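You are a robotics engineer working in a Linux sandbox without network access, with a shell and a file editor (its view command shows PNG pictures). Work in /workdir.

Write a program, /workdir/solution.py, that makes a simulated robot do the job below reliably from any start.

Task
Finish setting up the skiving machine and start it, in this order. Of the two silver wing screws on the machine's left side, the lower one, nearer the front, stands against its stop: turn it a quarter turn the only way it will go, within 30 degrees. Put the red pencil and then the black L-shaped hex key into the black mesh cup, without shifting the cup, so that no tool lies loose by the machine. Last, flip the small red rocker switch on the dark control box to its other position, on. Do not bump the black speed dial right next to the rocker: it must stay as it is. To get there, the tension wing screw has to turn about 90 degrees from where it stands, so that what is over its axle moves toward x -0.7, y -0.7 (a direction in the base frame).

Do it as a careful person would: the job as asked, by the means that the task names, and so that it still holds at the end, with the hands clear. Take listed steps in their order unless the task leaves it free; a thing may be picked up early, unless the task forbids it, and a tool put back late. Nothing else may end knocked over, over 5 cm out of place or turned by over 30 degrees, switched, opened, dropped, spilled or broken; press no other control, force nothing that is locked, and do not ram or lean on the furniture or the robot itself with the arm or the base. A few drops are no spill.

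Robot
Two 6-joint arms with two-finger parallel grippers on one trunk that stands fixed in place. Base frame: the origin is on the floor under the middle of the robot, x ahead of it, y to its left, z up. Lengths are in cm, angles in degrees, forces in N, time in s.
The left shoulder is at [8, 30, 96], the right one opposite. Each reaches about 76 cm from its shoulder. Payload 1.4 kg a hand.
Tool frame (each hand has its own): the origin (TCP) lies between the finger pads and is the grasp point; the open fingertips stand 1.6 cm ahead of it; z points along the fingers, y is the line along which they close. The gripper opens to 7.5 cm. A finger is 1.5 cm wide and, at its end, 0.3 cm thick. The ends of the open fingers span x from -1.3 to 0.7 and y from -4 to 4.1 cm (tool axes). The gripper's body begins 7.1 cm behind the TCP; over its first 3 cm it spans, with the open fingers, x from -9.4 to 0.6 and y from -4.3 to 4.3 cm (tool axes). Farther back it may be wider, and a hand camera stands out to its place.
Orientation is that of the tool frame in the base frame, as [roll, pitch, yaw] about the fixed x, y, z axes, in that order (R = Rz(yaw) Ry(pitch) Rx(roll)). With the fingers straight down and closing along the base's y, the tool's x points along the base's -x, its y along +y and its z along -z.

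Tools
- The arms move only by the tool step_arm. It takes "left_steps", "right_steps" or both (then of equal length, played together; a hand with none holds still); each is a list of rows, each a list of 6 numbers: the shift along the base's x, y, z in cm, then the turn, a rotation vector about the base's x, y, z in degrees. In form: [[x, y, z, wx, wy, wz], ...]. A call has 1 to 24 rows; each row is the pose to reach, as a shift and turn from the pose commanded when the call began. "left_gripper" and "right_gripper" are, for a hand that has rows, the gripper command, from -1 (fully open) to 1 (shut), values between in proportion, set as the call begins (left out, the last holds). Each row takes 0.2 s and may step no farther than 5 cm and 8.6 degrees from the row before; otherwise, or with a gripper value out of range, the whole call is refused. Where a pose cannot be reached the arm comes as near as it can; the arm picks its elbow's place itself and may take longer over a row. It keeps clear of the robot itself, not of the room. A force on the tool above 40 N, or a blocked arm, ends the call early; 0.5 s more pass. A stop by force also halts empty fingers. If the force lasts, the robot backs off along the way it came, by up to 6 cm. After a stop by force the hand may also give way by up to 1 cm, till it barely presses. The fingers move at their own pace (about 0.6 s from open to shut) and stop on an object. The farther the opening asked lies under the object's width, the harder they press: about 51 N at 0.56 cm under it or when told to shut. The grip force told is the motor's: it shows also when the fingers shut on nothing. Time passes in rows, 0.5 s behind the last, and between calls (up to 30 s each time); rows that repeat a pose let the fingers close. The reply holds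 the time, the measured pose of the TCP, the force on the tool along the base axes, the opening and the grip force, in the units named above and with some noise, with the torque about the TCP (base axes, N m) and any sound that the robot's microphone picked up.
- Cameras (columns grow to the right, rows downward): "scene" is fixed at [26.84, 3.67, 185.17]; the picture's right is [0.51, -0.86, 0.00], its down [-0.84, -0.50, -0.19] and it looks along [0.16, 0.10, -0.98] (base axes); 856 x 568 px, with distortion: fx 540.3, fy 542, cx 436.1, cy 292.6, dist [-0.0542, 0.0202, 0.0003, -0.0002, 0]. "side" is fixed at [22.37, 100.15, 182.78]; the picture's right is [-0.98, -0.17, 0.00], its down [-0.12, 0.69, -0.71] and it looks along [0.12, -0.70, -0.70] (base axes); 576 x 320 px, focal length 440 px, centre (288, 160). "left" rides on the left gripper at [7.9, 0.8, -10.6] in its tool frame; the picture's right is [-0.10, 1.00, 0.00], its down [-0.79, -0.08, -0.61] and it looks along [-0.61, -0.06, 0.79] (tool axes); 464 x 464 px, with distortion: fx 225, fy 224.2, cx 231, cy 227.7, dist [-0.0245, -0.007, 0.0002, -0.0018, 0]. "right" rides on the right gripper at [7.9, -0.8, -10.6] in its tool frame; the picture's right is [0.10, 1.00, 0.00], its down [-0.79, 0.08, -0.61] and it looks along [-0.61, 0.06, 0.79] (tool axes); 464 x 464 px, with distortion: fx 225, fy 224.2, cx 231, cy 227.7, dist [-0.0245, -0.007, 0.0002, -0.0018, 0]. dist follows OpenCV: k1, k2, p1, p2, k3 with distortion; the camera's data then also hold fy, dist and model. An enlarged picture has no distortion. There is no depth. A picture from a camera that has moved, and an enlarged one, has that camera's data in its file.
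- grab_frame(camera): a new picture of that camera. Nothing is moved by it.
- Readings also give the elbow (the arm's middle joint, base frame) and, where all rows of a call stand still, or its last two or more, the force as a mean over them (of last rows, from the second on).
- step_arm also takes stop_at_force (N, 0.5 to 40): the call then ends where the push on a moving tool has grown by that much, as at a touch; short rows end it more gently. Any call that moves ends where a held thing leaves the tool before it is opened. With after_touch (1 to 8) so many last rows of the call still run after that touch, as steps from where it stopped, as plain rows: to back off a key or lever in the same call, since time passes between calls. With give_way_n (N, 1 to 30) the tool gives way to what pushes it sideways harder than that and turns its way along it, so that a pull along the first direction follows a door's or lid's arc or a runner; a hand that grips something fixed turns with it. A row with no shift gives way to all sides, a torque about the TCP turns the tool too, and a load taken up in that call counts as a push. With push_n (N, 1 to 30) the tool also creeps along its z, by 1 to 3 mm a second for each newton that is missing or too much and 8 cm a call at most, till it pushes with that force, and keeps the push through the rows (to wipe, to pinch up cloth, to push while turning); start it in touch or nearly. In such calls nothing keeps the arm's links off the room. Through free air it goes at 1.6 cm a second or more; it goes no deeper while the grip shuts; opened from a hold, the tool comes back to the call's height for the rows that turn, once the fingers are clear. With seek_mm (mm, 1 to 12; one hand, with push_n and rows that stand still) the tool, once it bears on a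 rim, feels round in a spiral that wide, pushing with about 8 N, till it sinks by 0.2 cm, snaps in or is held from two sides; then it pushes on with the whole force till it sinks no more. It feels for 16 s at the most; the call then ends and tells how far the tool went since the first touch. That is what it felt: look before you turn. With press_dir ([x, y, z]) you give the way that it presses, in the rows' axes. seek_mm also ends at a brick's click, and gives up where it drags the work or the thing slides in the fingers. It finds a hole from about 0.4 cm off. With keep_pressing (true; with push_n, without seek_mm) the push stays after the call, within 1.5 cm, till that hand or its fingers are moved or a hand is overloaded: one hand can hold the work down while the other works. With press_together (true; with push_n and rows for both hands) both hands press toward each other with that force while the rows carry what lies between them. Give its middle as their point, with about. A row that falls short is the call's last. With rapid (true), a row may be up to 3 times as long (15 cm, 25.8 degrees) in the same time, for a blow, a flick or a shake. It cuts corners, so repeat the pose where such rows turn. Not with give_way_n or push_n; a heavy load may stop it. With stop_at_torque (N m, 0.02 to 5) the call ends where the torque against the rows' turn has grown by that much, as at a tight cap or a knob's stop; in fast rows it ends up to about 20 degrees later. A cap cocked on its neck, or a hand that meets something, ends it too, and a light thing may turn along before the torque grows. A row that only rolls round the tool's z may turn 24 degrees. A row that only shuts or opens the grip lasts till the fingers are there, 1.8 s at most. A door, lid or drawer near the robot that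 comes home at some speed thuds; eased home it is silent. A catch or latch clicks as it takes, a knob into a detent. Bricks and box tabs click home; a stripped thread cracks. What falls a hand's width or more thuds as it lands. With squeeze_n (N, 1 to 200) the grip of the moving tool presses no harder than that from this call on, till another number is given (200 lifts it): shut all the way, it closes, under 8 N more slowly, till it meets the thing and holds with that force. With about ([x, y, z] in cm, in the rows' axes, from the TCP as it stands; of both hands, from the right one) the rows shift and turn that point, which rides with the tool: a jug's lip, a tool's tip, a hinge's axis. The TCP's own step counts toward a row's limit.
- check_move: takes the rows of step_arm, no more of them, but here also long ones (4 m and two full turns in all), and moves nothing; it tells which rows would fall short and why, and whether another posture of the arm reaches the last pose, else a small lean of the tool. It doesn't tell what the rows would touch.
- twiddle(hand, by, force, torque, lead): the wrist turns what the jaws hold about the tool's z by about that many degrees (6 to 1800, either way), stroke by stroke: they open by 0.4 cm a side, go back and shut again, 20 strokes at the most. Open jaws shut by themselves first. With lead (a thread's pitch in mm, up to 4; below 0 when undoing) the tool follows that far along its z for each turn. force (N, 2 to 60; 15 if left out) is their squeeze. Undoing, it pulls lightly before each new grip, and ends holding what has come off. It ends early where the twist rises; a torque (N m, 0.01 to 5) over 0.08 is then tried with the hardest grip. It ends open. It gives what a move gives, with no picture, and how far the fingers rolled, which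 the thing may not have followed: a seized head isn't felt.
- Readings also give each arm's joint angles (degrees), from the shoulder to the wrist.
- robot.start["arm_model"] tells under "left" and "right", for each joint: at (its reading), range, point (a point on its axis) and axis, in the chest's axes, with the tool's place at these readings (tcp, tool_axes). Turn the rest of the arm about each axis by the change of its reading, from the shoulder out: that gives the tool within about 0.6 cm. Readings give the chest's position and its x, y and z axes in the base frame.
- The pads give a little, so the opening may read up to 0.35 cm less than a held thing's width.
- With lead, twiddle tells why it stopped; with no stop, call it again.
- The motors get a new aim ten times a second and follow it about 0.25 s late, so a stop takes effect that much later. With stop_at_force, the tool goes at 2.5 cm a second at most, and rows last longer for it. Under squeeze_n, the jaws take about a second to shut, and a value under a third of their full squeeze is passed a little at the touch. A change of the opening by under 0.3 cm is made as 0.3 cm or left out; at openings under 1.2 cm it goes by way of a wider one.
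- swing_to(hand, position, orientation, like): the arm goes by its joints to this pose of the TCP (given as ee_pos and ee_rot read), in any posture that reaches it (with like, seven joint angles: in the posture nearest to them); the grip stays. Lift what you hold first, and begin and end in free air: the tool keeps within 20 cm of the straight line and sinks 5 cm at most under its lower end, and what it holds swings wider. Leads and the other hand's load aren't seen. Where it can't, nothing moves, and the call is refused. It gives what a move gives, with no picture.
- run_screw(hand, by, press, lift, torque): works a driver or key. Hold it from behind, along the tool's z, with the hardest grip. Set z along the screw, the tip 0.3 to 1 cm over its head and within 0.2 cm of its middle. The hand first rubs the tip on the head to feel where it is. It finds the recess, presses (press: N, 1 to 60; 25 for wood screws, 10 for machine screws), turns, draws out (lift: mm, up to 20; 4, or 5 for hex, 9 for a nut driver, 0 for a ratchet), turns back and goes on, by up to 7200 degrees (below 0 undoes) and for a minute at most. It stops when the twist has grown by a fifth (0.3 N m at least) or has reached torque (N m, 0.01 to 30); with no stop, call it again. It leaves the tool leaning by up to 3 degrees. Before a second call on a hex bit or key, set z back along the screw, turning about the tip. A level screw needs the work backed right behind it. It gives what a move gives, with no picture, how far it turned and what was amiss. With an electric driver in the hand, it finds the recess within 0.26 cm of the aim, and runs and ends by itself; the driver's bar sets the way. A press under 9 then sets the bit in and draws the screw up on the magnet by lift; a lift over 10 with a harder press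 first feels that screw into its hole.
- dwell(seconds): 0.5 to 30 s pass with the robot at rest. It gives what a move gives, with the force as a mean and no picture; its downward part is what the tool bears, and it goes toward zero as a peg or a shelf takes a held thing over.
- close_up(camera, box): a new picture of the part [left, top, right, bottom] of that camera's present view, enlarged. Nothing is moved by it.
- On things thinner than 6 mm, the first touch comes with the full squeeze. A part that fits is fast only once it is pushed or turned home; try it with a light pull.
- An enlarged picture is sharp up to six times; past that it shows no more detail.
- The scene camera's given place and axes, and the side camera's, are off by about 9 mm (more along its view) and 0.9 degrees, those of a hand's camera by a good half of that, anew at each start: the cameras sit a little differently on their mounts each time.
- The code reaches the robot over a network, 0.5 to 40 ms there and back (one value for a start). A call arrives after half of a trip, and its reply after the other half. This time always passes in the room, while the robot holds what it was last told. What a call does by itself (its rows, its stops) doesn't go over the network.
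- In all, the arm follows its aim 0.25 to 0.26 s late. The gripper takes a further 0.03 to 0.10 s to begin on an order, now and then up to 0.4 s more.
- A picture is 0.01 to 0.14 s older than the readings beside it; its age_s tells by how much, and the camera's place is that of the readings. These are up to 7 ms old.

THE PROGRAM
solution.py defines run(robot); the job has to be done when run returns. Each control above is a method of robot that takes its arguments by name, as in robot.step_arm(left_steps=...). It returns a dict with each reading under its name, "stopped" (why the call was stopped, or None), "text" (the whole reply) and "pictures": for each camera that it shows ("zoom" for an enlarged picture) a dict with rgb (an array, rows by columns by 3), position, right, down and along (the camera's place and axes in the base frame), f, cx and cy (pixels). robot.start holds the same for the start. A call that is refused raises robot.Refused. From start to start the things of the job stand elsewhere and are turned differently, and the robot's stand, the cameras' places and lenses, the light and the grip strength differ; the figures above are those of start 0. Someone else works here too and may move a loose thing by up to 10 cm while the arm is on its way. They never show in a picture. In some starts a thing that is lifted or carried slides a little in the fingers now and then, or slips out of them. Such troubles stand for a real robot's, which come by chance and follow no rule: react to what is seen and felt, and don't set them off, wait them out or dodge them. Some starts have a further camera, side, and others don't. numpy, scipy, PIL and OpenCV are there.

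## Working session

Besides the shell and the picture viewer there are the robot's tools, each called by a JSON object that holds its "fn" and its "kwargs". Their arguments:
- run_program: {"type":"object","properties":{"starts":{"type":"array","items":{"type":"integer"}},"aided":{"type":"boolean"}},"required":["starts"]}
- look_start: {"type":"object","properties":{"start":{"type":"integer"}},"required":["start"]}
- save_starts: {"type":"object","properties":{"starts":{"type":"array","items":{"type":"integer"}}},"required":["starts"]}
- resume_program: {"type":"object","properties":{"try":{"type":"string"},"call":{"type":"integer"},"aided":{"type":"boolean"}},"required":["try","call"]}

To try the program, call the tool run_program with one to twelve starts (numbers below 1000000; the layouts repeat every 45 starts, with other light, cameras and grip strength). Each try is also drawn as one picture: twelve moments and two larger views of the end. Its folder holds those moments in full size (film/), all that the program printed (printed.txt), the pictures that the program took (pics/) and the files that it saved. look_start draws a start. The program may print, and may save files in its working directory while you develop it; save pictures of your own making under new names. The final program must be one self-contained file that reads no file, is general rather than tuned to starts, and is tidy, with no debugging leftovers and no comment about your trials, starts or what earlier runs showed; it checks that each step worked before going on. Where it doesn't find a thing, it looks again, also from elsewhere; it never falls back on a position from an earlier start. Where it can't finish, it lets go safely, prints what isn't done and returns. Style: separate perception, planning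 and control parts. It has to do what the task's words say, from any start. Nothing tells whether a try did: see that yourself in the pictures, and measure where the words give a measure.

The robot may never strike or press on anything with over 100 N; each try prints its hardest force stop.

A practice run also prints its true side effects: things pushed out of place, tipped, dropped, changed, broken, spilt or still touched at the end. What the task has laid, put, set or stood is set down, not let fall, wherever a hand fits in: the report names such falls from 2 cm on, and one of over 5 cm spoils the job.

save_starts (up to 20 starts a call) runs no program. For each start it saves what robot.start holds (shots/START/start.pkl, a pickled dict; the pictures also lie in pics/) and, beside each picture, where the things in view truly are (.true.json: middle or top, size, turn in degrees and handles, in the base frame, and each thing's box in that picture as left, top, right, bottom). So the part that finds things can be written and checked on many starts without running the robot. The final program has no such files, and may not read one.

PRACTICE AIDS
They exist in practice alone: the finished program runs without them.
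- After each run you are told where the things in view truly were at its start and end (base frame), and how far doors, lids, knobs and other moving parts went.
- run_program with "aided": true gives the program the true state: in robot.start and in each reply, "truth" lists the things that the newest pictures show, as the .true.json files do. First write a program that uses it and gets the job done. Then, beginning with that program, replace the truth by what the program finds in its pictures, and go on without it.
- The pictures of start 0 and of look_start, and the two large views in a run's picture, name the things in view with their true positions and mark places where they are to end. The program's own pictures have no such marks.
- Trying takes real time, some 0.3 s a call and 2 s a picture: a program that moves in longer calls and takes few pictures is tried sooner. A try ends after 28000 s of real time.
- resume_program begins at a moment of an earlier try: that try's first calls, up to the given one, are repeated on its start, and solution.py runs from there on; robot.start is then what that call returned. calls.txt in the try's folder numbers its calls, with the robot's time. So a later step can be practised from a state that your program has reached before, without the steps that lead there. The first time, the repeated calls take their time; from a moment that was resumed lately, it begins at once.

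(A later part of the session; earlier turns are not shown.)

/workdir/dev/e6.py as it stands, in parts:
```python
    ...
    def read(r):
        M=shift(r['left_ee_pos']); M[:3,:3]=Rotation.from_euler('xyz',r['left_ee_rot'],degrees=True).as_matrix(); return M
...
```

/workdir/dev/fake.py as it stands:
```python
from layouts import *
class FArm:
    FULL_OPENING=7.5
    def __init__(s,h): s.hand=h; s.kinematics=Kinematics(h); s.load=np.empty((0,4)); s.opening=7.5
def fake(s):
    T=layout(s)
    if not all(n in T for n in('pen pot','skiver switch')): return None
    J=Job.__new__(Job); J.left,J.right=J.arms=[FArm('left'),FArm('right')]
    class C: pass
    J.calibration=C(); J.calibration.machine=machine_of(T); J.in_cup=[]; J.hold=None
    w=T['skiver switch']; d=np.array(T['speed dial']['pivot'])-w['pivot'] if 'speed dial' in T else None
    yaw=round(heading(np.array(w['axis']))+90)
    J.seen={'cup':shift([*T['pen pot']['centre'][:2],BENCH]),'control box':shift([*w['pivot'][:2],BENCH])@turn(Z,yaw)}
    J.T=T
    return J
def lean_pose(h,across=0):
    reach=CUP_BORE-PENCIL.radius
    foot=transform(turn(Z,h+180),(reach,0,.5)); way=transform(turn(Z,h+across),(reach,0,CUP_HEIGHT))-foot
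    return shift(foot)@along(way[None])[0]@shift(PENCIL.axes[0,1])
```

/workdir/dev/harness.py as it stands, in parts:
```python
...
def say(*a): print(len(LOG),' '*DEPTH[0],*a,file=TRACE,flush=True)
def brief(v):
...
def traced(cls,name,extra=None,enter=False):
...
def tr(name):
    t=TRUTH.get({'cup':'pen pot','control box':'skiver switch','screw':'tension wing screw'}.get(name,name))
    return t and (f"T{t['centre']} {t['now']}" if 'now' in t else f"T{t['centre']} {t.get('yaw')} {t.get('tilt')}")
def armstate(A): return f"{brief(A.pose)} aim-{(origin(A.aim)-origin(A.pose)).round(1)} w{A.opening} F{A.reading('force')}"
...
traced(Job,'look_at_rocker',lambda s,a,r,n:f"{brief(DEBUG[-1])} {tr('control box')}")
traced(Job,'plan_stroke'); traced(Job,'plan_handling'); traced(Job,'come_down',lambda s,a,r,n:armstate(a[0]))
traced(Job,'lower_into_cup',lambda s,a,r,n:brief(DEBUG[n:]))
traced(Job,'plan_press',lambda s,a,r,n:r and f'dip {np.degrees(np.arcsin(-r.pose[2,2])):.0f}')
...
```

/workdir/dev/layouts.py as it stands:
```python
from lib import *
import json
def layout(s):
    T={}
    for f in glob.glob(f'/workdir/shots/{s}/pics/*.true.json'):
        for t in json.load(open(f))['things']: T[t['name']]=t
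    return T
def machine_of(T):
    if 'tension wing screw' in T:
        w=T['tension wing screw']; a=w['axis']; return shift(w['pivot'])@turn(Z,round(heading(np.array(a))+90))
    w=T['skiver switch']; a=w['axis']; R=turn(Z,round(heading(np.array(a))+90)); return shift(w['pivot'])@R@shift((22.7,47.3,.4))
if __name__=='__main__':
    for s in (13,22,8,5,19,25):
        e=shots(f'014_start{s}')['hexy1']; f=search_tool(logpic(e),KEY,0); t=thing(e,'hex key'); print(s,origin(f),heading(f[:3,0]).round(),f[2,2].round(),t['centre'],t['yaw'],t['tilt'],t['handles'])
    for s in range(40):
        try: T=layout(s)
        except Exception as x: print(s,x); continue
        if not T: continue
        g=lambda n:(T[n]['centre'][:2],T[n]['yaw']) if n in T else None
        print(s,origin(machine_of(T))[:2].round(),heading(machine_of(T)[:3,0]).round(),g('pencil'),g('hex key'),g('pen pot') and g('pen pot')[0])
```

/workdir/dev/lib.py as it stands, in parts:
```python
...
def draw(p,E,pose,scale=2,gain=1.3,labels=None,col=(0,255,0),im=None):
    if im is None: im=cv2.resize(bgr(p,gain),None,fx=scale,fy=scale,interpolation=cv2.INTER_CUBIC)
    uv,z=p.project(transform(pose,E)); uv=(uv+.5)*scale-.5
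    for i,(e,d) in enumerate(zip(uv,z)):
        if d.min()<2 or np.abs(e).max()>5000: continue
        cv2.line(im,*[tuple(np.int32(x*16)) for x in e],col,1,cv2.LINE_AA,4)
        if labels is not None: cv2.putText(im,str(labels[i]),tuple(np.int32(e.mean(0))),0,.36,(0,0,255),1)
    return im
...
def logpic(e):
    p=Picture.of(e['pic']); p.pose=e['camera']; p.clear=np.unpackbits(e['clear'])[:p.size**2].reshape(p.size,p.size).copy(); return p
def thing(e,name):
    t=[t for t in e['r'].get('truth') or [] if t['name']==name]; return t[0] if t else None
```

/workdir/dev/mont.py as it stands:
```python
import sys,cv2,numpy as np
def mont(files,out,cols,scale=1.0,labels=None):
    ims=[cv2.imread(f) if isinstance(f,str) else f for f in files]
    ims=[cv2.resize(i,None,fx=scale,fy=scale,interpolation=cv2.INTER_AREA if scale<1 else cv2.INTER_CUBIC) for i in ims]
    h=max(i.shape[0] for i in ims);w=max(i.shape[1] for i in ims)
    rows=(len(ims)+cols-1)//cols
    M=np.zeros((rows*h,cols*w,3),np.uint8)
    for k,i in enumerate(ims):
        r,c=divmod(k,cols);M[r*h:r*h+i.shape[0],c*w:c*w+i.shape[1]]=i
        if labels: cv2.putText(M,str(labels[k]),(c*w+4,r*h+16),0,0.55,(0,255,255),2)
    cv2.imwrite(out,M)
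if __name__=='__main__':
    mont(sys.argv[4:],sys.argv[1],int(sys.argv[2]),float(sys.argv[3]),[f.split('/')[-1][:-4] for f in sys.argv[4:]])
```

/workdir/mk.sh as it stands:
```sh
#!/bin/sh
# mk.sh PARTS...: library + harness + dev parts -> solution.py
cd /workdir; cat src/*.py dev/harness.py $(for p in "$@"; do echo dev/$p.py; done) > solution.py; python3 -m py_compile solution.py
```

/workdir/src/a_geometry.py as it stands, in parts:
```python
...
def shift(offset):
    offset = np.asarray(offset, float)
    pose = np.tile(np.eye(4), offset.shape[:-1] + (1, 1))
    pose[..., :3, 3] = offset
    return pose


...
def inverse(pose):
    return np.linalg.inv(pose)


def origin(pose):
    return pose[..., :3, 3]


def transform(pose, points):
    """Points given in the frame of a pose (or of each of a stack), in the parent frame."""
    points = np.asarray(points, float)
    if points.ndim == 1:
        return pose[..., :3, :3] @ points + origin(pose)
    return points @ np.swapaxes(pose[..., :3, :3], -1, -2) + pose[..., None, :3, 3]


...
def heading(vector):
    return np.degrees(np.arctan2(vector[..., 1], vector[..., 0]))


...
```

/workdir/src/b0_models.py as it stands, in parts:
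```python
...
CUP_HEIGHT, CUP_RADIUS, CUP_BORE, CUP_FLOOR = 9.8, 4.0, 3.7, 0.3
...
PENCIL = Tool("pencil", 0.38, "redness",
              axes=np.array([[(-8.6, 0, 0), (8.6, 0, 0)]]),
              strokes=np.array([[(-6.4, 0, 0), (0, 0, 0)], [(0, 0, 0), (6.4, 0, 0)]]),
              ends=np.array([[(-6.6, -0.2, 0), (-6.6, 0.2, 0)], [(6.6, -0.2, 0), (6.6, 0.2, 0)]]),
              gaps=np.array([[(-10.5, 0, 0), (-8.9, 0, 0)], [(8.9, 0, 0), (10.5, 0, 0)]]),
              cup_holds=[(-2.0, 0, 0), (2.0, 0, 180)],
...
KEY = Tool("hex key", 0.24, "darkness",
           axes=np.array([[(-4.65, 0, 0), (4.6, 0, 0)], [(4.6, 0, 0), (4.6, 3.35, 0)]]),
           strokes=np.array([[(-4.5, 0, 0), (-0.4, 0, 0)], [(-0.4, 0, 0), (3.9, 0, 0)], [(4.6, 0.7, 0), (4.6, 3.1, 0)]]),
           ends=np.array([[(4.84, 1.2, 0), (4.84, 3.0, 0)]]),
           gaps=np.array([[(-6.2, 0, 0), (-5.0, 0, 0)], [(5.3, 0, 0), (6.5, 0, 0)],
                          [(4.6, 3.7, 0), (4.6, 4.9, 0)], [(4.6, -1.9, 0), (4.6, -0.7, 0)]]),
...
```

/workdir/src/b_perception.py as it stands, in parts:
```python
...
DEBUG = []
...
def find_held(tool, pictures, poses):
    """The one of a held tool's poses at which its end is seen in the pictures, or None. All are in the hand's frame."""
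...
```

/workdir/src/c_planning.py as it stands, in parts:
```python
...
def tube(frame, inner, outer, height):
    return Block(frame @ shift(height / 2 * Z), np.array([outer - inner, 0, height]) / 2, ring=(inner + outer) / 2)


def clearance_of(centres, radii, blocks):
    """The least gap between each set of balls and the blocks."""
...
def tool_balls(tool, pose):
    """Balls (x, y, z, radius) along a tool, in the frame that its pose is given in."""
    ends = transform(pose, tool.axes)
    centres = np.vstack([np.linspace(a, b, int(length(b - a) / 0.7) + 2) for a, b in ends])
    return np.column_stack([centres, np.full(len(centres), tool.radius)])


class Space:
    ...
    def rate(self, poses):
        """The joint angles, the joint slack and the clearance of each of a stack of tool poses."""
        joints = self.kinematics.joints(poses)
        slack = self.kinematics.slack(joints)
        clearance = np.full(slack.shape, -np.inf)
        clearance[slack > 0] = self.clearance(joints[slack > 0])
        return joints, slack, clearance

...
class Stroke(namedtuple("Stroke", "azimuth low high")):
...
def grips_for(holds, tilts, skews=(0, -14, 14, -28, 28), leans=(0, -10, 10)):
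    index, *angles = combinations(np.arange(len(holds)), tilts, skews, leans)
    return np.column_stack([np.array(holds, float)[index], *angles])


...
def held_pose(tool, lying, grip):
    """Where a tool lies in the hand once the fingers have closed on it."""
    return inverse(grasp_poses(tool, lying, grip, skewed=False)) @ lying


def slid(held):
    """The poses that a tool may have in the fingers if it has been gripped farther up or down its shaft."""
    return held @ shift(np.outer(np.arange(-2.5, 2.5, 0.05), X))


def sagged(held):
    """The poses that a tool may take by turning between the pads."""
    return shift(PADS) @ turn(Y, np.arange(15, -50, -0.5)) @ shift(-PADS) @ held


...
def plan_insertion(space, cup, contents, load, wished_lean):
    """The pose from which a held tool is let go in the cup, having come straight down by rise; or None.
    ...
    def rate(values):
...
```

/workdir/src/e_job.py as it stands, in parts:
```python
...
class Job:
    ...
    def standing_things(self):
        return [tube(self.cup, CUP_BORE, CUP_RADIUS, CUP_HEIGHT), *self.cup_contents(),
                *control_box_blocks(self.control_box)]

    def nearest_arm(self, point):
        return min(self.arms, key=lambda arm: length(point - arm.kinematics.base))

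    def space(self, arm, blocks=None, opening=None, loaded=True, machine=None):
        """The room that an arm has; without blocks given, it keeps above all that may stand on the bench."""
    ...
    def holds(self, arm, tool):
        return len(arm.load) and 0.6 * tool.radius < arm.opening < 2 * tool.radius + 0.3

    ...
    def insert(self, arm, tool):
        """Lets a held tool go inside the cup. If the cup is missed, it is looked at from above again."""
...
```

```bash
cd /workdir && cat > dev/t38.py <<'EOF'
from fake import *
def rooms(J,arm,ins,load):
    lowered=shift(np.outer(np.arange(0,10,.25),Z))@ins.pose
    c=transform(lowered,load[:,:3])
    w=clearance_of(c,load[:,3],[tube(J.cup,CUP_BORE,CUP_RADIUS,CUP_HEIGHT)]).min()
    sp=J.space(arm,J.standing_things(),2.4,loaded=False); _,sl,h=sp.rate(lowered)
    return np.array([w,h.min(),sl.min(),11.8-ins.rise,ins.cost])
for s in map(int,sys.argv[1:]):
    J=fake(s)
    if not J: continue
    out=f'{s:2} {origin(J.cup)[:2].round()}'
    arm=J.nearest_arm(origin(J.cup))
    for x,tilt,sag in ((-3,20,0),(-2,20,0),(-2,0,0),(-2,20,25)):
        lying=shift((40,0,78.38)); held=held_pose(PENCIL,lying,grips_for([(x,0,0)],[tilt])[0]); held=sagged(held)[30+2*sag]
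        load=tool_balls(PENCIL,held); ins=J.plan_insertion(arm,PENCIL,load)
        out+=' | '+(' '.join(f'{v:4.1f}' for v in rooms(J,arm,ins,load)) if ins else ' '*24)
    print(out)
EOF
python3 dev/t38.py 0 1 2 3 4 5 6 7 8 9 10 11 13 14 15 16 19 22 23 24 28 33 38 39
```

```text
 0 [ 58. -10.] |  2.1  1.8 45.2  0.5  0.0 |  1.8  1.9 40.4  0.6  0.0 |  2.0  1.7 14.7  0.9  0.1 |  1.9  1.7 60.1  0.5  0.0
 1 [ 34. -24.] |  1.9  2.4 32.5  0.5  0.0 |  1.9  2.0 23.2  0.5  0.0 |  1.7  1.8 13.0  0.7  0.0 |  1.7  1.8 27.2  0.6  0.0
 2 [58. -7.] |  1.9  1.8 45.8  0.6  0.0 |  1.8  1.9 32.7  0.6  0.0 |  2.1  1.7 13.4  0.7  0.1 |  1.9  1.7 57.4  0.6  0.0
 3 [ 46. -27.] |  1.9  1.9 27.4  0.5  0.0 |  1.9  1.8 44.6  0.6  0.0 |  1.8  1.8 22.7  0.7  0.0 |  1.8  1.9 48.1  0.6  0.0
 4 [ 32. -12.] |  2.0  2.2 26.1  0.5  0.0 |  1.8  1.8 32.2  0.5  0.0 |  1.8  1.9 17.4  0.6  0.0 |  1.9  2.1 37.9  0.6  0.0
 5 [48. -0.] |  2.0  1.8 36.8  0.5  0.0 |  1.8  1.9 28.5  0.6  0.0 |  2.2  1.5 17.3  0.9  0.2 |  1.9  1.8 32.2  0.6  0.0
 6 [42. -8.] |  2.1  2.0 38.1  0.5  0.0 |  1.8  2.0 39.6  0.6  0.0 |  2.1  1.9 28.0  0.6  0.0 |  2.2  1.9 35.1  0.5  0.0
 7 [ 34. -10.] |  2.2  1.9 15.7  0.5  0.0 |  1.9  1.8 33.0  0.6  0.0 |  1.8  1.8 20.4  0.5  0.0 |  2.0  2.0 33.6  0.5  0.0
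 8 [ 44. -36.] |  1.9  2.0 34.7  0.4  0.0 |  1.8  1.9 30.0  0.4  0.0 |  1.8  1.7 14.1  0.9  0.1 |  1.8  1.9 42.1  0.6  0.0
 9 [ 34. -28.] |  2.1  1.9 18.5  0.5  0.0 |  1.9  2.1 32.1  0.5  0.0 |  2.1  1.8 15.1  0.7  0.0 |  1.8  2.0 35.5  0.5  0.0
10 [ 34. -23.] |  2.2  2.3 33.5  0.5  0.0 |  2.0  2.1 28.0  0.6  0.0 |  1.8  1.7 14.8  0.6  0.0 |  1.9  1.8 34.1  0.5  0.0
11 [46. -4.] |  1.8  1.8 21.5  0.5  0.0 |  2.0  1.6 32.8  0.6  0.1 |  1.6  1.6 12.9  0.8  0.2 |  1.8  1.8 36.1  0.6  0.0
13 [ 49. -11.] |  2.0  2.4 49.9  0.5  0.0 |  2.0  1.8 40.6  0.6  0.0 |  2.3  1.8 22.4  0.6  0.0 |  2.2  2.2 30.7  0.6  0.0
14 [53.  4.] |  1.9  2.0 62.5  0.6  0.0 |  1.9  2.1 43.5  0.5  0.0 |  1.9  1.7 32.1  0.5  0.0 |  2.0  1.7 42.2  0.4  0.0
15 [ 44. -18.] |  1.9  1.9 27.3  0.5  0.0 |  2.1  1.8 33.0  0.5  0.0 |  2.3  1.8 15.2  0.6  0.0 |  2.1  1.8 32.3  0.5  0.0
16 [49. -1.] |  1.9  1.9 37.4  0.5  0.0 |  1.7  1.7 27.5  0.7  0.0 |  1.9  1.6 13.9  0.9  0.2 |  2.1  1.8 37.5  0.7  0.0
19 [ 31. -22.] |  1.8  2.3 23.3  0.5  0.0 |  2.1  1.9 25.0  0.5  0.0 |  2.0  1.9 12.7  0.7  0.1 |  2.1  1.8 30.6  0.6  0.0
22 [50. 26.] |  1.8  1.8 41.5  0.5  0.0 |  1.8  1.8 32.0  0.6  0.0 |  1.9  1.7 14.6  0.8  0.1 |  1.9  1.8 56.2  0.5  0.0
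23 [ 35. -20.] |  2.0  2.4 33.3  0.5  0.0 |  1.8  2.2 28.9  0.5  0.0 |  2.0  1.8 15.2  0.7  0.0 |  1.8  2.0 30.6  0.5  0.0
24 [ 43. -27.] |  1.8  1.9 20.7  0.5  0.0 |  2.0  1.8 34.2  0.5  0.0 |  1.9  1.6 15.5  0.6  0.0 |  1.8  1.8 46.0  0.6  0.0
28 [ 48. -24.] |  1.9  2.5 37.2  0.5  0.0 |  2.3  1.9 37.8  0.6  0.0 |  1.8  1.7 15.4  0.6  0.0 |  2.0  2.0 32.2  0.4  0.0
33 [60.  2.] |  2.1  1.8 58.1  0.5  0.0 |  1.8  1.9 43.3  0.6  0.0 |  1.8  1.7 38.6  0.6  0.0 |  1.9  2.0 36.7  0.8  0.3
38 [36. -8.] |  2.2  2.2 32.5  0.5  0.0 |  1.9  2.0 28.5  0.5  0.0 |  1.9  1.9 16.4  0.5  0.0 |  2.1  1.8 36.0  0.5  0.0
39 [ 35. -21.] |  1.9  2.4 22.8  0.6  0.0 |  2.0  1.8 27.0  0.5  0.0 |  1.8  1.9 18.4  0.7  0.0 |  2.1  1.8 34.2  0.5  0.0
```

```bash
cd /workdir && python3 - <<'EOF'
s=open('dev/harness.py').read()
s=s.replace("traced(Job,'plan_stroke');","traced(Job,'has_sagged',lambda s,a,r,n:f'th {DEBUG[-1][0]/2-15} {DEBUG[-1][1]:.2f} {tr(a[1].name)} {armstate(a[0])}')\n_fh=find_held\ndef find_held(tool,pics,poses):\n    r=_fh(tool,pics,poses)\n    if len(poses)==100: say(f'slide {DEBUG[-1][0]*.05-2.5:.2f} {DEBUG[-1][1]:.2f}')\n    return r\ntraced(Job,'plan_stroke');")
s=s.replace("traced(Job,'lower_into_cup',lambda s,a,r,n:brief(DEBUG[n:]))","traced(Job,'lower_into_cup',lambda s,a,r,n:f\"{brief([d for d in DEBUG[n:] if isinstance(d[0],Fit)])} {tr(a[1].name)} {tr('cup')}\")")
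open('dev/harness.py','w').write(s)
open('dev/none.py','w').write('')
EOF
./mk.sh none
```

```text
(no output)
```

{"fn": "run_program", "kwargs": {"starts": [5], "aided": true}}

```text
start 5: the program ran to its end; ended at 427 s after 223 calls; force stops 0; side effects: none; picture: runs/028_start5/film.png
truly, at the start (base frame, cm): tension wing screw middle [57.5, 56.9, 83.3], turned to -180.0 degrees (shut -180.0, open 180.0); pencil middle [22.3, 21.8, 78.4], turned -151.0 degrees; pen pot middle [48.5, -0.4, 82.9], turned 120.0 degrees; hex key middle [32.0, 5.3, 78.2], turned -141.0 degrees; skiver switch middle [74.6, 7.7, 83.1], turned to 9.0 degrees (shut 9.0, open -9.0); speed dial middle [78.1, 4.0, 83.4], turned to -45.0 degrees (shut -45.0, open 45.0); tan back panel middle [27.1, 68.8, 78.4], turned -43.0 degrees; gridded work mat middle [21.9, 69.3, 78.1], turned -45.0 degrees; brown leather middle [33.6, 53.3, 78.4], turned to -0.0 degrees (shut 0.0, open 80.0); brown leather middle [31.3, 50.0, 78.4], turned to -0.0 degrees (shut 0.0, open 80.0); chestnut leather pocket middle [36.1, 55.2, 78.4], turned -52.0 degrees; tan leather pocket middle [29.3, 47.7, 78.4], turned -41.0 degrees; brown leather middle [38.4, 57.0, 78.4], turned to -0.0 degrees (shut 0.0, open 80.0); brown leather middle [27.3, 45.4, 78.4], turned to -0.0 degrees (shut 0.0, open 80.0); brown leather middle [41.7, 59.4, 78.4], turned to 0.0 degrees (shut 0.0, open 80.0); black leather middle [38.0, 70.6, 78.4], turned to 0.0 degrees (shut 0.0, open 80.0)
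truly, at the end (base frame, cm): tension wing screw middle [57.5, 56.9, 83.3], turned to -91.6 degrees (shut -180.0, open 180.0); pencil middle [48.4, -2.0, 85.5], turned 75.0 degrees; pen pot middle [48.6, -0.4, 82.9], turned 120.0 degrees; hex key middle [48.5, -0.1, 82.1], turned 156.0 degrees; skiver switch middle [74.6, 7.7, 83.1], turned to -9.0 degrees (shut 9.0, open -9.0); speed dial middle [78.1, 4.0, 83.4], turned to -45.0 degrees (shut -45.0, open 45.0); foot lift lever middle [57.7, 44.5, 103.7], turned to -0.0 degrees (shut 0.0, open 60.0); thickness dial middle [65.8, 47.1, 108.0], turned to 0.0 degrees (shut -60.0, open 120.0); brown leather middle [53.6, 42.4, 87.9], turned to 0.6 degrees (shut 0.0, open 80.0); tan leather pocket middle [55.6, 44.4, 89.2], turned -45.0 degrees; presser foot middle [62.5, 45.1, 95.3], slid to 0.06 (shut 0.0, open 0.8); brown leather middle [57.5, 46.3, 90.4], turned to -0.5 degrees (shut 0.0, open 80.0); roller tilt knob middle [48.5, 44.7, 82.9], turned to 0.0 degrees (shut -180.0, open 180.0); small knurled knob middle [54.2, 40.6, 83.9], turned to 0.0 degrees (shut -180.0, open 180.0); emery roller middle [61.0, 44.8, 88.7], turned to 1000.7 degrees (shut 0.0, open 360.0); chestnut trial strip middle [37.8, 41.4, 78.1], turned -49.0 degrees
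truly, parts that move: tension wing screw turns from -180 (shut) to 180 (open) degrees: -180 at the start, -180 to -91.6 on the way, -91.6 at the end; skiver switch turns from 9 (shut) to -9 (open) degrees: 9 at the start, -9 to 9 on the way, -9 at the end; speed dial turns from -45 (shut) to 45 (open) degrees: -45 at the start, -45 to -45 on the way, -45 at the end; brown leather turns from 0 (shut) to 80 (open) degrees: -0 at the start, -0 to -0 on the way, 0 at the end; brown leather turns from 0 (shut) to 80 (open) degrees: -0 at the start, -0 to -0 on the way, 0 at the end; brown leather turns from 0 (shut) to 80 (open) degrees: -0 at the start, -0 to -0 on the way, -0 at the end; brown leather turns from 0 (shut) to 80 (open) degrees: -0 at the start, -0 to -0 on the way, -0 at the end; brown leather turns from 0 (shut) to 80 (open) degrees: 0 at the start, 0 to 0 on the way, 0 at the end
All done.
```

```bash
cd /workdir && cat runs/028_start5/trace.txt | cut -c1-220
```

```text
22  look_at_wings = 6 ((6 1.23 0.54)) T[57.5, 56.9, 83.3] -180.0
22  > ratchet 90
22   plan_stroke <[56.6 57.6 83.9] 45> = (-38 8 65) 
28   plan_stroke <[56.6 57.6 84.1] 45> = (-38 8 65) 
31   plan_stroke <[56.7 57.6 84.1] 45> = (-38 8 65) 
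57  look_at_wings = 94 ((94 1.25 0.60)) T[57.5, 56.9, 83.3] -91.6
79  spot L control box = <[74.1  7.4 78.6] 45> (49/0.59) T[74.6, 7.7, 83.1] 9.0
83  spot L control box = <[74.6  8.  78.5] 46> (65/0.77) T[74.6, 7.7, 83.1] 9.0
86  spot L cup = <[47.8 -0.1 79.1] 0> (77/0.76) T[48.5, -0.4, 82.9] 120.0 0
89  spot R cup = <[47.7 -0.8 78.2] 0> (77/0.86) T[48.5, -0.4, 82.9] 120.0 0
89  > put_away pencil
93   spot L pencil = <[22.1 21.7 78.4] -148> (0.89 0.89) T[22.3, 21.8, 78.4] -151.0 0
95   spot L pencil = <[21.9 21.8 78.4] -149> (0.99) T[22.3, 21.8, 78.4] -151.0 0
98   spot R cup = <[47.8 -0.8 78.1] 0> (81/0.90) T[48.5, -0.4, 82.9] 120.0 0
98   plan_handling pencil () = (L [-2.  0.  0. 20.  0.  0.] None 0.00) 
98   > pick_up L pencil [-2.  0.  0. 20.  0.  0.]
101    spot L pencil = <[21.5 21.9 78.4] -151> (0.99) T[22.3, 21.8, 78.4] -151.0 0
103    spot L pencil = <[21.6 21.9 78.4] -150> (0.99) T[22.3, 21.8, 78.4] -151.0 0
105    come_down L <[23.7 23.2 79.4] -150> = None <[23.9 23.1 80.1] -150> aim-[-0.1  0.1  0.1] w3.12 F[1.6 0.1 0.2]
107    slide 0.55 0.92
109    has_sagged L pencil = True th 14.5 0.88 T[23.1, 22.0, 86.4] -150.0 28 <[24.4 23.3 89.1] -150> aim-[-0.7 -0.1  0.8] w0.57 F[ 0.8  1.3 -2.5]
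110   > insert L pencil
114    spot L cup = <[47.7 -0.4 78.9] 0> (65/0.70) T[48.5, -0.4, 82.9] 120.0 0
114     insertion (<[47.9 -1.2 91.8] 109> 11.34 0.00) dip 46.0 gap 0.5
121     has_sagged L pencil = False th 14.5 0.89 T[49.4, -1.5, 98.4] 89.0 76 <[ 47.9  -1.2 102.4] 110> aim-[-0.  -0.1  0.7] w0.57 F[ 6.2 -3.   3. ]
129    lower_into_cup L pencil = True ((18/0.90 [-0.1 -0.2  0.1]) (17/0.68 [-0.  -0.2  0. ]) (29/0.94 [ 0.1 -0.4 -0.2]) (33/0.89 [ 0.1 -0.4 -0.3])) T[49.3, -1.4, 87.7] 84.0 77 T[48.5, -0.4, 82.9] 120.0 0
137    spot R cup = <[47.8 -0.6 78.3] 0> (71/0.77) T[48.5, -0.4, 82.9] 120.0 0
141    spot R cup = <[48.  -1.1 78. ] 0> (73/0.80) T[48.5, -0.4, 82.9] 120.0 0
142   look_into_cup pencil = True (0.94 0.82) [ 0.  -1.7  7.5] T[48.1, -1.9, 85.5] 76.0 114 T[48.5, -0.4, 82.9] 120.0 0
142  > put_away hex key
146   spot L hex key = <[31.1  6.4 78.2] -139> (0.71 0.90) T[32.0, 5.3, 78.2] -141.0 0
148   spot L hex key = <[30.5  5.9 78.2] -142> (0.92) T[32.0, 5.3, 78.2] -141.0 0
152   spot R cup = <[48.  -0.6 78.4] 0> (72/0.79) T[48.5, -0.4, 82.9] 120.0 0
152   plan_handling hex key () = (L [-3.5  0.   0.  30.   0.   0. ] None 2.02) 
152   > pick_up L hex key [-3.5  0.   0.  30.   0.   0. ]
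156    spot L hex key = <[30.5  6.3 78.2] -140> (0.78) T[32.0, 5.3, 78.2] -141.0 0
158    spot L hex key = <[30.4  6.7 78.2] -139> (0.86) T[32.0, 5.3, 78.2] -141.0 0
161    come_down L <[33.7  9.4 79.3] -139> = None <[33.7  9.3 80.2] -140> aim-[-0.   0.2 -0.1] w3.27 F[-3.3  0.2  1.8]
163    slide -0.45 0.53
165    has_sagged L hex key = False th 0.0 0.53 T[31.8, 5.4, 86.8] -140.0 1 <[33.5  9.4 88.8] -139> aim-[0.2 0.  0.7] w0.46 F[-0.3  0.1 -2.5]
165   > insert L hex key
169    spot L cup = <[47.7 -0.5 78.9] 0> (56/0.60) T[48.5, -0.4, 82.9] 120.0 0
169     insertion (<[46.6  0.1 89.5] 166> 10.59 2.05) dip 38.0 gap 1.2
176     has_sagged L hex key = False th -3.5 1.00 T[47.9, -0.5, 93.6] 136.0 79 <[46.5  0.1 99.2] 167> aim-[ 0.1 -0.1  0.9] w0.46 F[ 3.9 -4.1  0.7]
183    lower_into_cup L hex key = True ((27/0.93 [ 0.3 -0.3 -0.1]) (26/0.84 [ 0.3 -0.3 -0.2]) (29/0.78 [ 0.3 -0.3 -0.3]) (31/0.79 [ 0.4 -0.3 -0.4])) T[48.0, -0.6, 84.0] 136.0 80 T[48.5, -0.4, 82.9] 120.0 0
191    spot R cup = <[47.8 -0.6 78.2] 0> (72/0.78) T[48.6, -0.4, 82.9] 120.0 0
195    spot R cup = <[48.1 -1.  77.9] 0> (71/0.76) T[48.6, -0.4, 82.9] 120.0 0
196   look_into_cup hex key = True (0.92 0.84 0.88) [ 0.2 -1.7  7.5] T[48.4, -2.0, 85.5] 75.0 111 T[48.6, -0.4, 82.9] 120.0 0
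196  > press_rocker
196   plan_press L = (<[74.4  9.6 85.4] -107> 1.20) dip 33
196   plan_press R = None None
200   spot L control box = <[74.2  7.3 78.7] 45> (53/0.66) T[74.6, 7.7, 83.1] 9.0
200   plan_press L = (<[73.9  8.7 85.6] -100> 1.21) dip 35
205   spot L control box = <[74.5  7.6 78.7] 45> (60/0.74) T[74.6, 7.7, 83.1] 9.0
207   spot L control box = <[74.5  7.8 78.8] 46> (73/0.90) T[74.6, 7.7, 83.1] 9.0
210   press <[74.4  9.1 86. ] -98> aim-[-0.2  0.2 -1.4] w0.0 F[-1.8  0.2  3. ]
211   press <[74.5  9.1 85.9] -98> aim-[-0.8  0.4 -2.6] w0.0 F[-4.3  0.9  3.4]
212   press <[74.5  9.1 85.8] -98> aim-[-1.3  0.6 -3.8] w0.0 F[-9.2  3.4  2.6]
213   press <[74.5  9.1 85.7] -98> aim-[-2.   0.8 -4.9] w0.0 F[ 3.6 -0.7  5. ]
213   heard: click
214   press <[74.4  9.2 85.2] -98> aim-[-2.5  0.9 -5.7] w0.0 F[-4.2  1.7  5.1]
215   press <[74.6  9.2 85.6] -98> aim-[-0.3  0.2 -1. ] w0.0 F[-4.5  1.   1.2]
219   spot L control box = <[74.6  7.6 78.7] 46> (56/0.68) T[74.6, 7.7, 83.1] -9.0
220  look_at_rocker = 9 (0.95 13.68) T[74.6, 7.7, 83.1] -9.0
223  END cpu 47 t 427.0
```

```bash
cd /workdir && cat > dev/t39.py <<'EOF'
from lib import *
L=load(sys.argv[1]); ims=[]
for a in sys.argv[3:]:
    i,th=a.split(':'); e=L[int(i)]; p=logpic(e); p.pose=inverse(e['tool'])@p.pose
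    h=e['hold'] or [x for x in L[int(i):] if x.get('hold')][0]['hold']
    tool=PENCIL if sys.argv[2]=='p' else KEY
    held=sagged(h[2])[int(30+2*float(th))]
    E=np.vstack([tool.ends,tool.axes+(0,tool.radius,0),tool.axes-(0,tool.radius,0)])
    ims.append(draw(p,E,held,scale=1.5)); print(i,p.size,p.focal,thing(e,tool.name),origin(e['tool']),e['tool'][:3,2])
mont(ims,'/workdir/v/a.png',2,1,sys.argv[3:])
EOF
python3 - <<'EOF'
import sys; sys.path.insert(0,'/workdir/dev')
from lib import *
L=load('028_start5')
print([(i,e['stack'][-3]) for i,e in enumerate(L) if 'look_at_load' in e['stack']])
EOF
python3 dev/t39.py 028_start5 p 106:0 108:14.5 108:28 120:28
```

```text
[(106, 'look_at_load'), (108, 'look_at_load'), (116, 'look_at_load'), (118, 'look_at_load'), (120, 'look_at_load'), (162, 'look_at_load'), (164, 'look_at_load'), (171, 'look_at_load'), (173, 'look_at_load'), (175, 'look_at_load')]
106 464 194.6 {'name': 'pencil', 'centre': [22.2, 21.9, 78.4], 'size': [17.2, 0.8, 0.8], 'yaw': -151.0, 'tilt': 0, 'foot_top_z': [78.0, 78.8]} [23.81 23.28 80.02] [-0.3  -0.17 -0.94]
108 464 194.6 {'name': 'pencil', 'centre': [23.1, 22.0, 86.4], 'size': [17.2, 0.8, 0.8], 'yaw': -150.0, 'tilt': 28, 'foot_top_z': [83.2, 89.6]} [24.41 23.26 89.09] [-0.27 -0.16 -0.95]
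108 464 194.6 {'name': 'pencil', 'centre': [23.1, 22.0, 86.4], 'size': [17.2, 0.8, 0.8], 'yaw': -150.0, 'tilt': 28, 'foot_top_z': [83.2, 89.6]} [24.41 23.26 89.09] [-0.27 -0.16 -0.95]
120 464 194.6 {'name': 'pencil', 'centre': [49.4, -1.5, 98.4], 'size': [17.2, 0.8, 0.8], 'yaw': 89.0, 'tilt': 76, 'foot_top_z': [89.9, 106.8]} [ 47.89  -1.18 102.43] [ 0.37 -0.57 -0.73]
```

View /workdir/v/a.png

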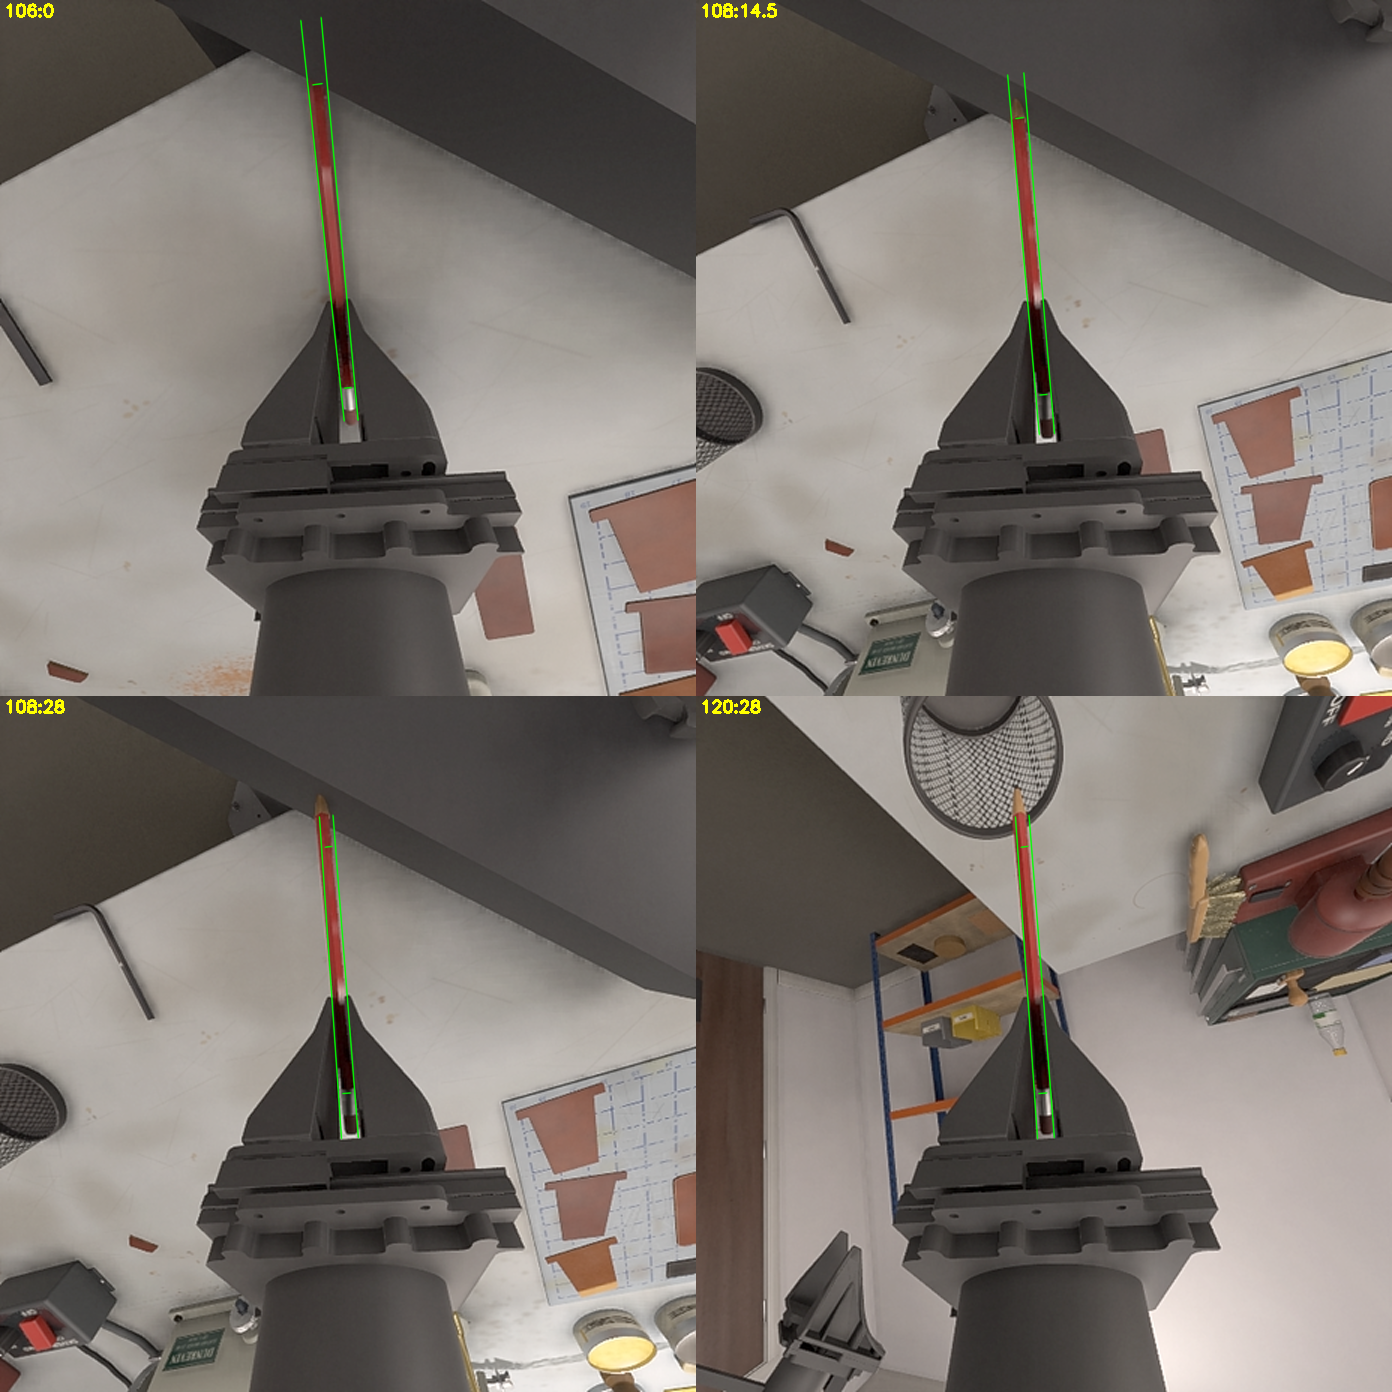

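```bash
cd /workdir && cat > dev/t40.py <<'EOF'
from holds import *
H=pickle.load(open('/workdir/dev/holds.pkl','rb'))
for h in H:
    if h['k']==0 and h['tool']=='pencil':
        p=logpic(h['e']); p.pose=inverse(h['e']['tool'])@p.pose; p.clear[:]=1; held=h['held']; far=np.sign(held[0,0]); out=''
        for end in (far,-far):
            t=PENCIL._replace(ends=PENCIL.ends[[int(end>0)]]); find_held(t,[p],slid(held)); i,sc=DEBUG[-1]
            out+=f' {(i*.05-2.5)*far:5.2f} ({sc:.2f})'
        t=thing(h['e'],'pencil'); print(f"{h['run']:12}",out,'wood far' if np.cos(np.radians(t['yaw']-heading(h['e']['tool'][:3,0])))>0 else 'ferrule far')
EOF
python3 dev/t40.py
```

```text
019_start0    -0.60 (0.39)  1.00 (0.76) ferrule far
019_start0    -1.20 (0.38)  0.45 (0.72) ferrule far
019_start13    1.00 (0.86)  0.75 (0.83) wood far
019_start7    -0.65 (0.10) -1.90 (0.66) wood far
024_start0    -2.20 (0.33) -0.60 (0.74) ferrule far
024_start13    1.05 (0.86)  0.80 (0.87) wood far
024_start19    0.75 (0.08)  1.10 (0.87) wood far
024_start8     0.55 (0.85)  0.55 (0.72) wood far
024_start8     0.15 (0.80)  0.20 (0.76) wood far
025_start0    -0.50 (0.79) -0.75 (0.78) ferrule far
025_start1    -0.25 (0.83) -0.50 (0.78) ferrule far
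025_start19    1.05 (0.84)  0.90 (0.85) wood far
025_start8     0.50 (0.44)  0.55 (0.69) wood far
026_start0    -1.15 (0.26)  2.50 (0.47) ferrule far
026_start0    -0.25 (0.95) -0.45 (0.81) ferrule far
027_start1    -0.20 (0.93) -0.50 (0.78) ferrule far
027_start19    1.05 (0.85)  0.80 (0.85) wood far
027_start22   -0.40 (0.97) -0.55 (0.78) ferrule far
027_start3    -0.35 (0.95) -0.50 (0.69) ferrule far
027_start5     0.75 (0.91)  0.60 (0.87) wood far
027_start8     0.55 (0.81)  0.55 (0.81) wood far
```

```bash
cd /workdir && cat > dev/t41.py <<'EOF'
from holds import *
H=pickle.load(open('/workdir/dev/holds.pkl','rb'))
S=np.arange(-2.5,2.5,.05); TH=np.arange(-15,50,.5)
T=PENCIL._replace(ends=PENCIL.ends*(6.68/6.6,1,1))
for h in H:
    if h['k'] in(0,1,2,3) and h['tool']=='pencil' and h['run'][:3] in ('025','026','027'):
        p=logpic(h['e']); p.pose=inverse(h['e']['tool'])@p.pose; p.clear[:]=1; held=h['held']; far=np.sign(held[0,0])
        poses=np.array([sagged(x) for x in slid(held)]).reshape(-1,4,4); find_held(T,[p],poses); i,sc=DEBUG[-1]
        if h['k']==0: print(f"\n{h['run']:12}",end='')
        print(f" | s {S[i//130]*far:5.2f} th {TH[i%130]:5.1f} ({sc:.2f}) T{h['th']:3.0f}",end='')
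EOF
python3 dev/t41.py
```

```text
025_start0   | s -0.65 th  -1.0 (1.64) T  0 | s -0.65 th  -1.0 (1.51) T  2 | s -0.65 th  -0.5 (1.64) T-10 | s -0.65 th  -0.5 (1.51) T  2
025_start1   | s -0.15 th   4.5 (1.65) T  1 | s -0.15 th   4.5 (1.73) T -0 | s -0.00 th   6.5 (1.64) T  3 | s -0.15 th   4.5 (1.33) T -2
025_start19  | s  1.00 th   0.5 (1.69) T -1 | s  1.00 th   0.5 (1.78) T  3 | s  0.95 th   0.0 (1.76) T  2 | s  1.00 th   0.5 (1.66) T  0
025_start8   | s  0.50 th  -8.5 (1.12) T 23 | s  0.65 th   2.0 (1.23) T 24 | s  0.70 th   2.5 (1.70) T -4 | s  0.70 th   2.5 (1.46) T  2
026_start0   | s  2.50 th -15.0 (0.59) T  0 | s  2.50 th -15.0 (0.54) T  2 | s  2.50 th -15.0 (0.70) T  2 | s  0.35 th  38.5 (1.02) T -2
026_start0   | s -0.40 th  -0.5 (1.77) T  0 | s -0.40 th  -0.5 (1.80) T  2 | s -0.45 th  -1.5 (1.42) T  2 | s -0.40 th  -0.5 (1.76) T -1
027_start1   | s -0.20 th   3.5 (1.69) T  1 | s -0.20 th   3.5 (1.74) T  2 | s -0.20 th   3.0 (1.42) T  2 | s -0.20 th   3.5 (1.45) T  0
027_start19  | s  0.85 th  -1.0 (1.69) T -1 | s  0.85 th  -0.5 (1.78) T  3 | s  0.85 th  -1.0 (1.72) T -2 | s  0.90 th   0.0 (1.51) T  0
027_start22  | s -0.50 th  -0.5 (1.75) T  0 | s -0.35 th  21.5 (1.67) T 29 | s -0.30 th  22.0 (1.39) T 36 | s -0.40 th  21.5 (1.53) T 18
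027_start3   | s -0.40 th   0.5 (1.64) T  0 | s -0.35 th   1.5 (1.60) T  5 | s  2.35 th  21.0 (1.31) T  2 | s  1.60 th  17.5 (1.20) T -3
027_start5   | s  0.70 th   0.5 (1.79) T -1 | s  0.80 th  17.0 (1.65) T 26 | s  0.75 th  16.5 (1.59) T 35 | s  0.80 th  16.5 (1.28) T 12
027_start8   | s  0.65 th   1.5 (1.62) T 24 | s  0.65 th   1.5 (1.63) T 22 | s  0.65 th   1.5 (1.73) T 36 | s  0.55 th   1.0 (1.28) T  3
```

```bash
cd /workdir && sed -i 's/turn(Y, np.arange(15, -50, -0.5))/turn(Y, np.arange(0, -55, -0.5))/; s/The poses that a tool may take by turning between the pads/The poses that a tool may take as its weight turns it between the pads/' src/c_planning.py && sed -i 's|DEBUG\[-1\]\[0\]/2-15|DEBUG[-1][0]/2|' dev/harness.py && python3 - <<'EOF'
s=open('/workdir/dev/harness.py').read()
s=s.replace("""f"T{t['centre']} {t.get('yaw')} {t.get('tilt')}")""","""f"T{t['centre']} {t.get('yaw')} {t.get('tilt')} {t.get('foot_top_z') if name!='cup' else ''}")""")
open('/workdir/dev/harness.py','w').write(s)
EOF
./mk.sh none
cat > dev/tr.sh <<'EOF'
#!/bin/sh
# condensed traces
for d in /workdir/runs/$1_start*; do echo "== $(basename $d)"; grep -E "look_at_wings|!!|STOP|setback|plan_handling|sagged.*True|slide|insertion|heard|look_into|look_at_rocker|no face|= None \(|END|recover" $d/trace.txt | cut -c1-${2:-150}; done
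EOF
chmod +x dev/tr.sh
```

```text
(no output)
```

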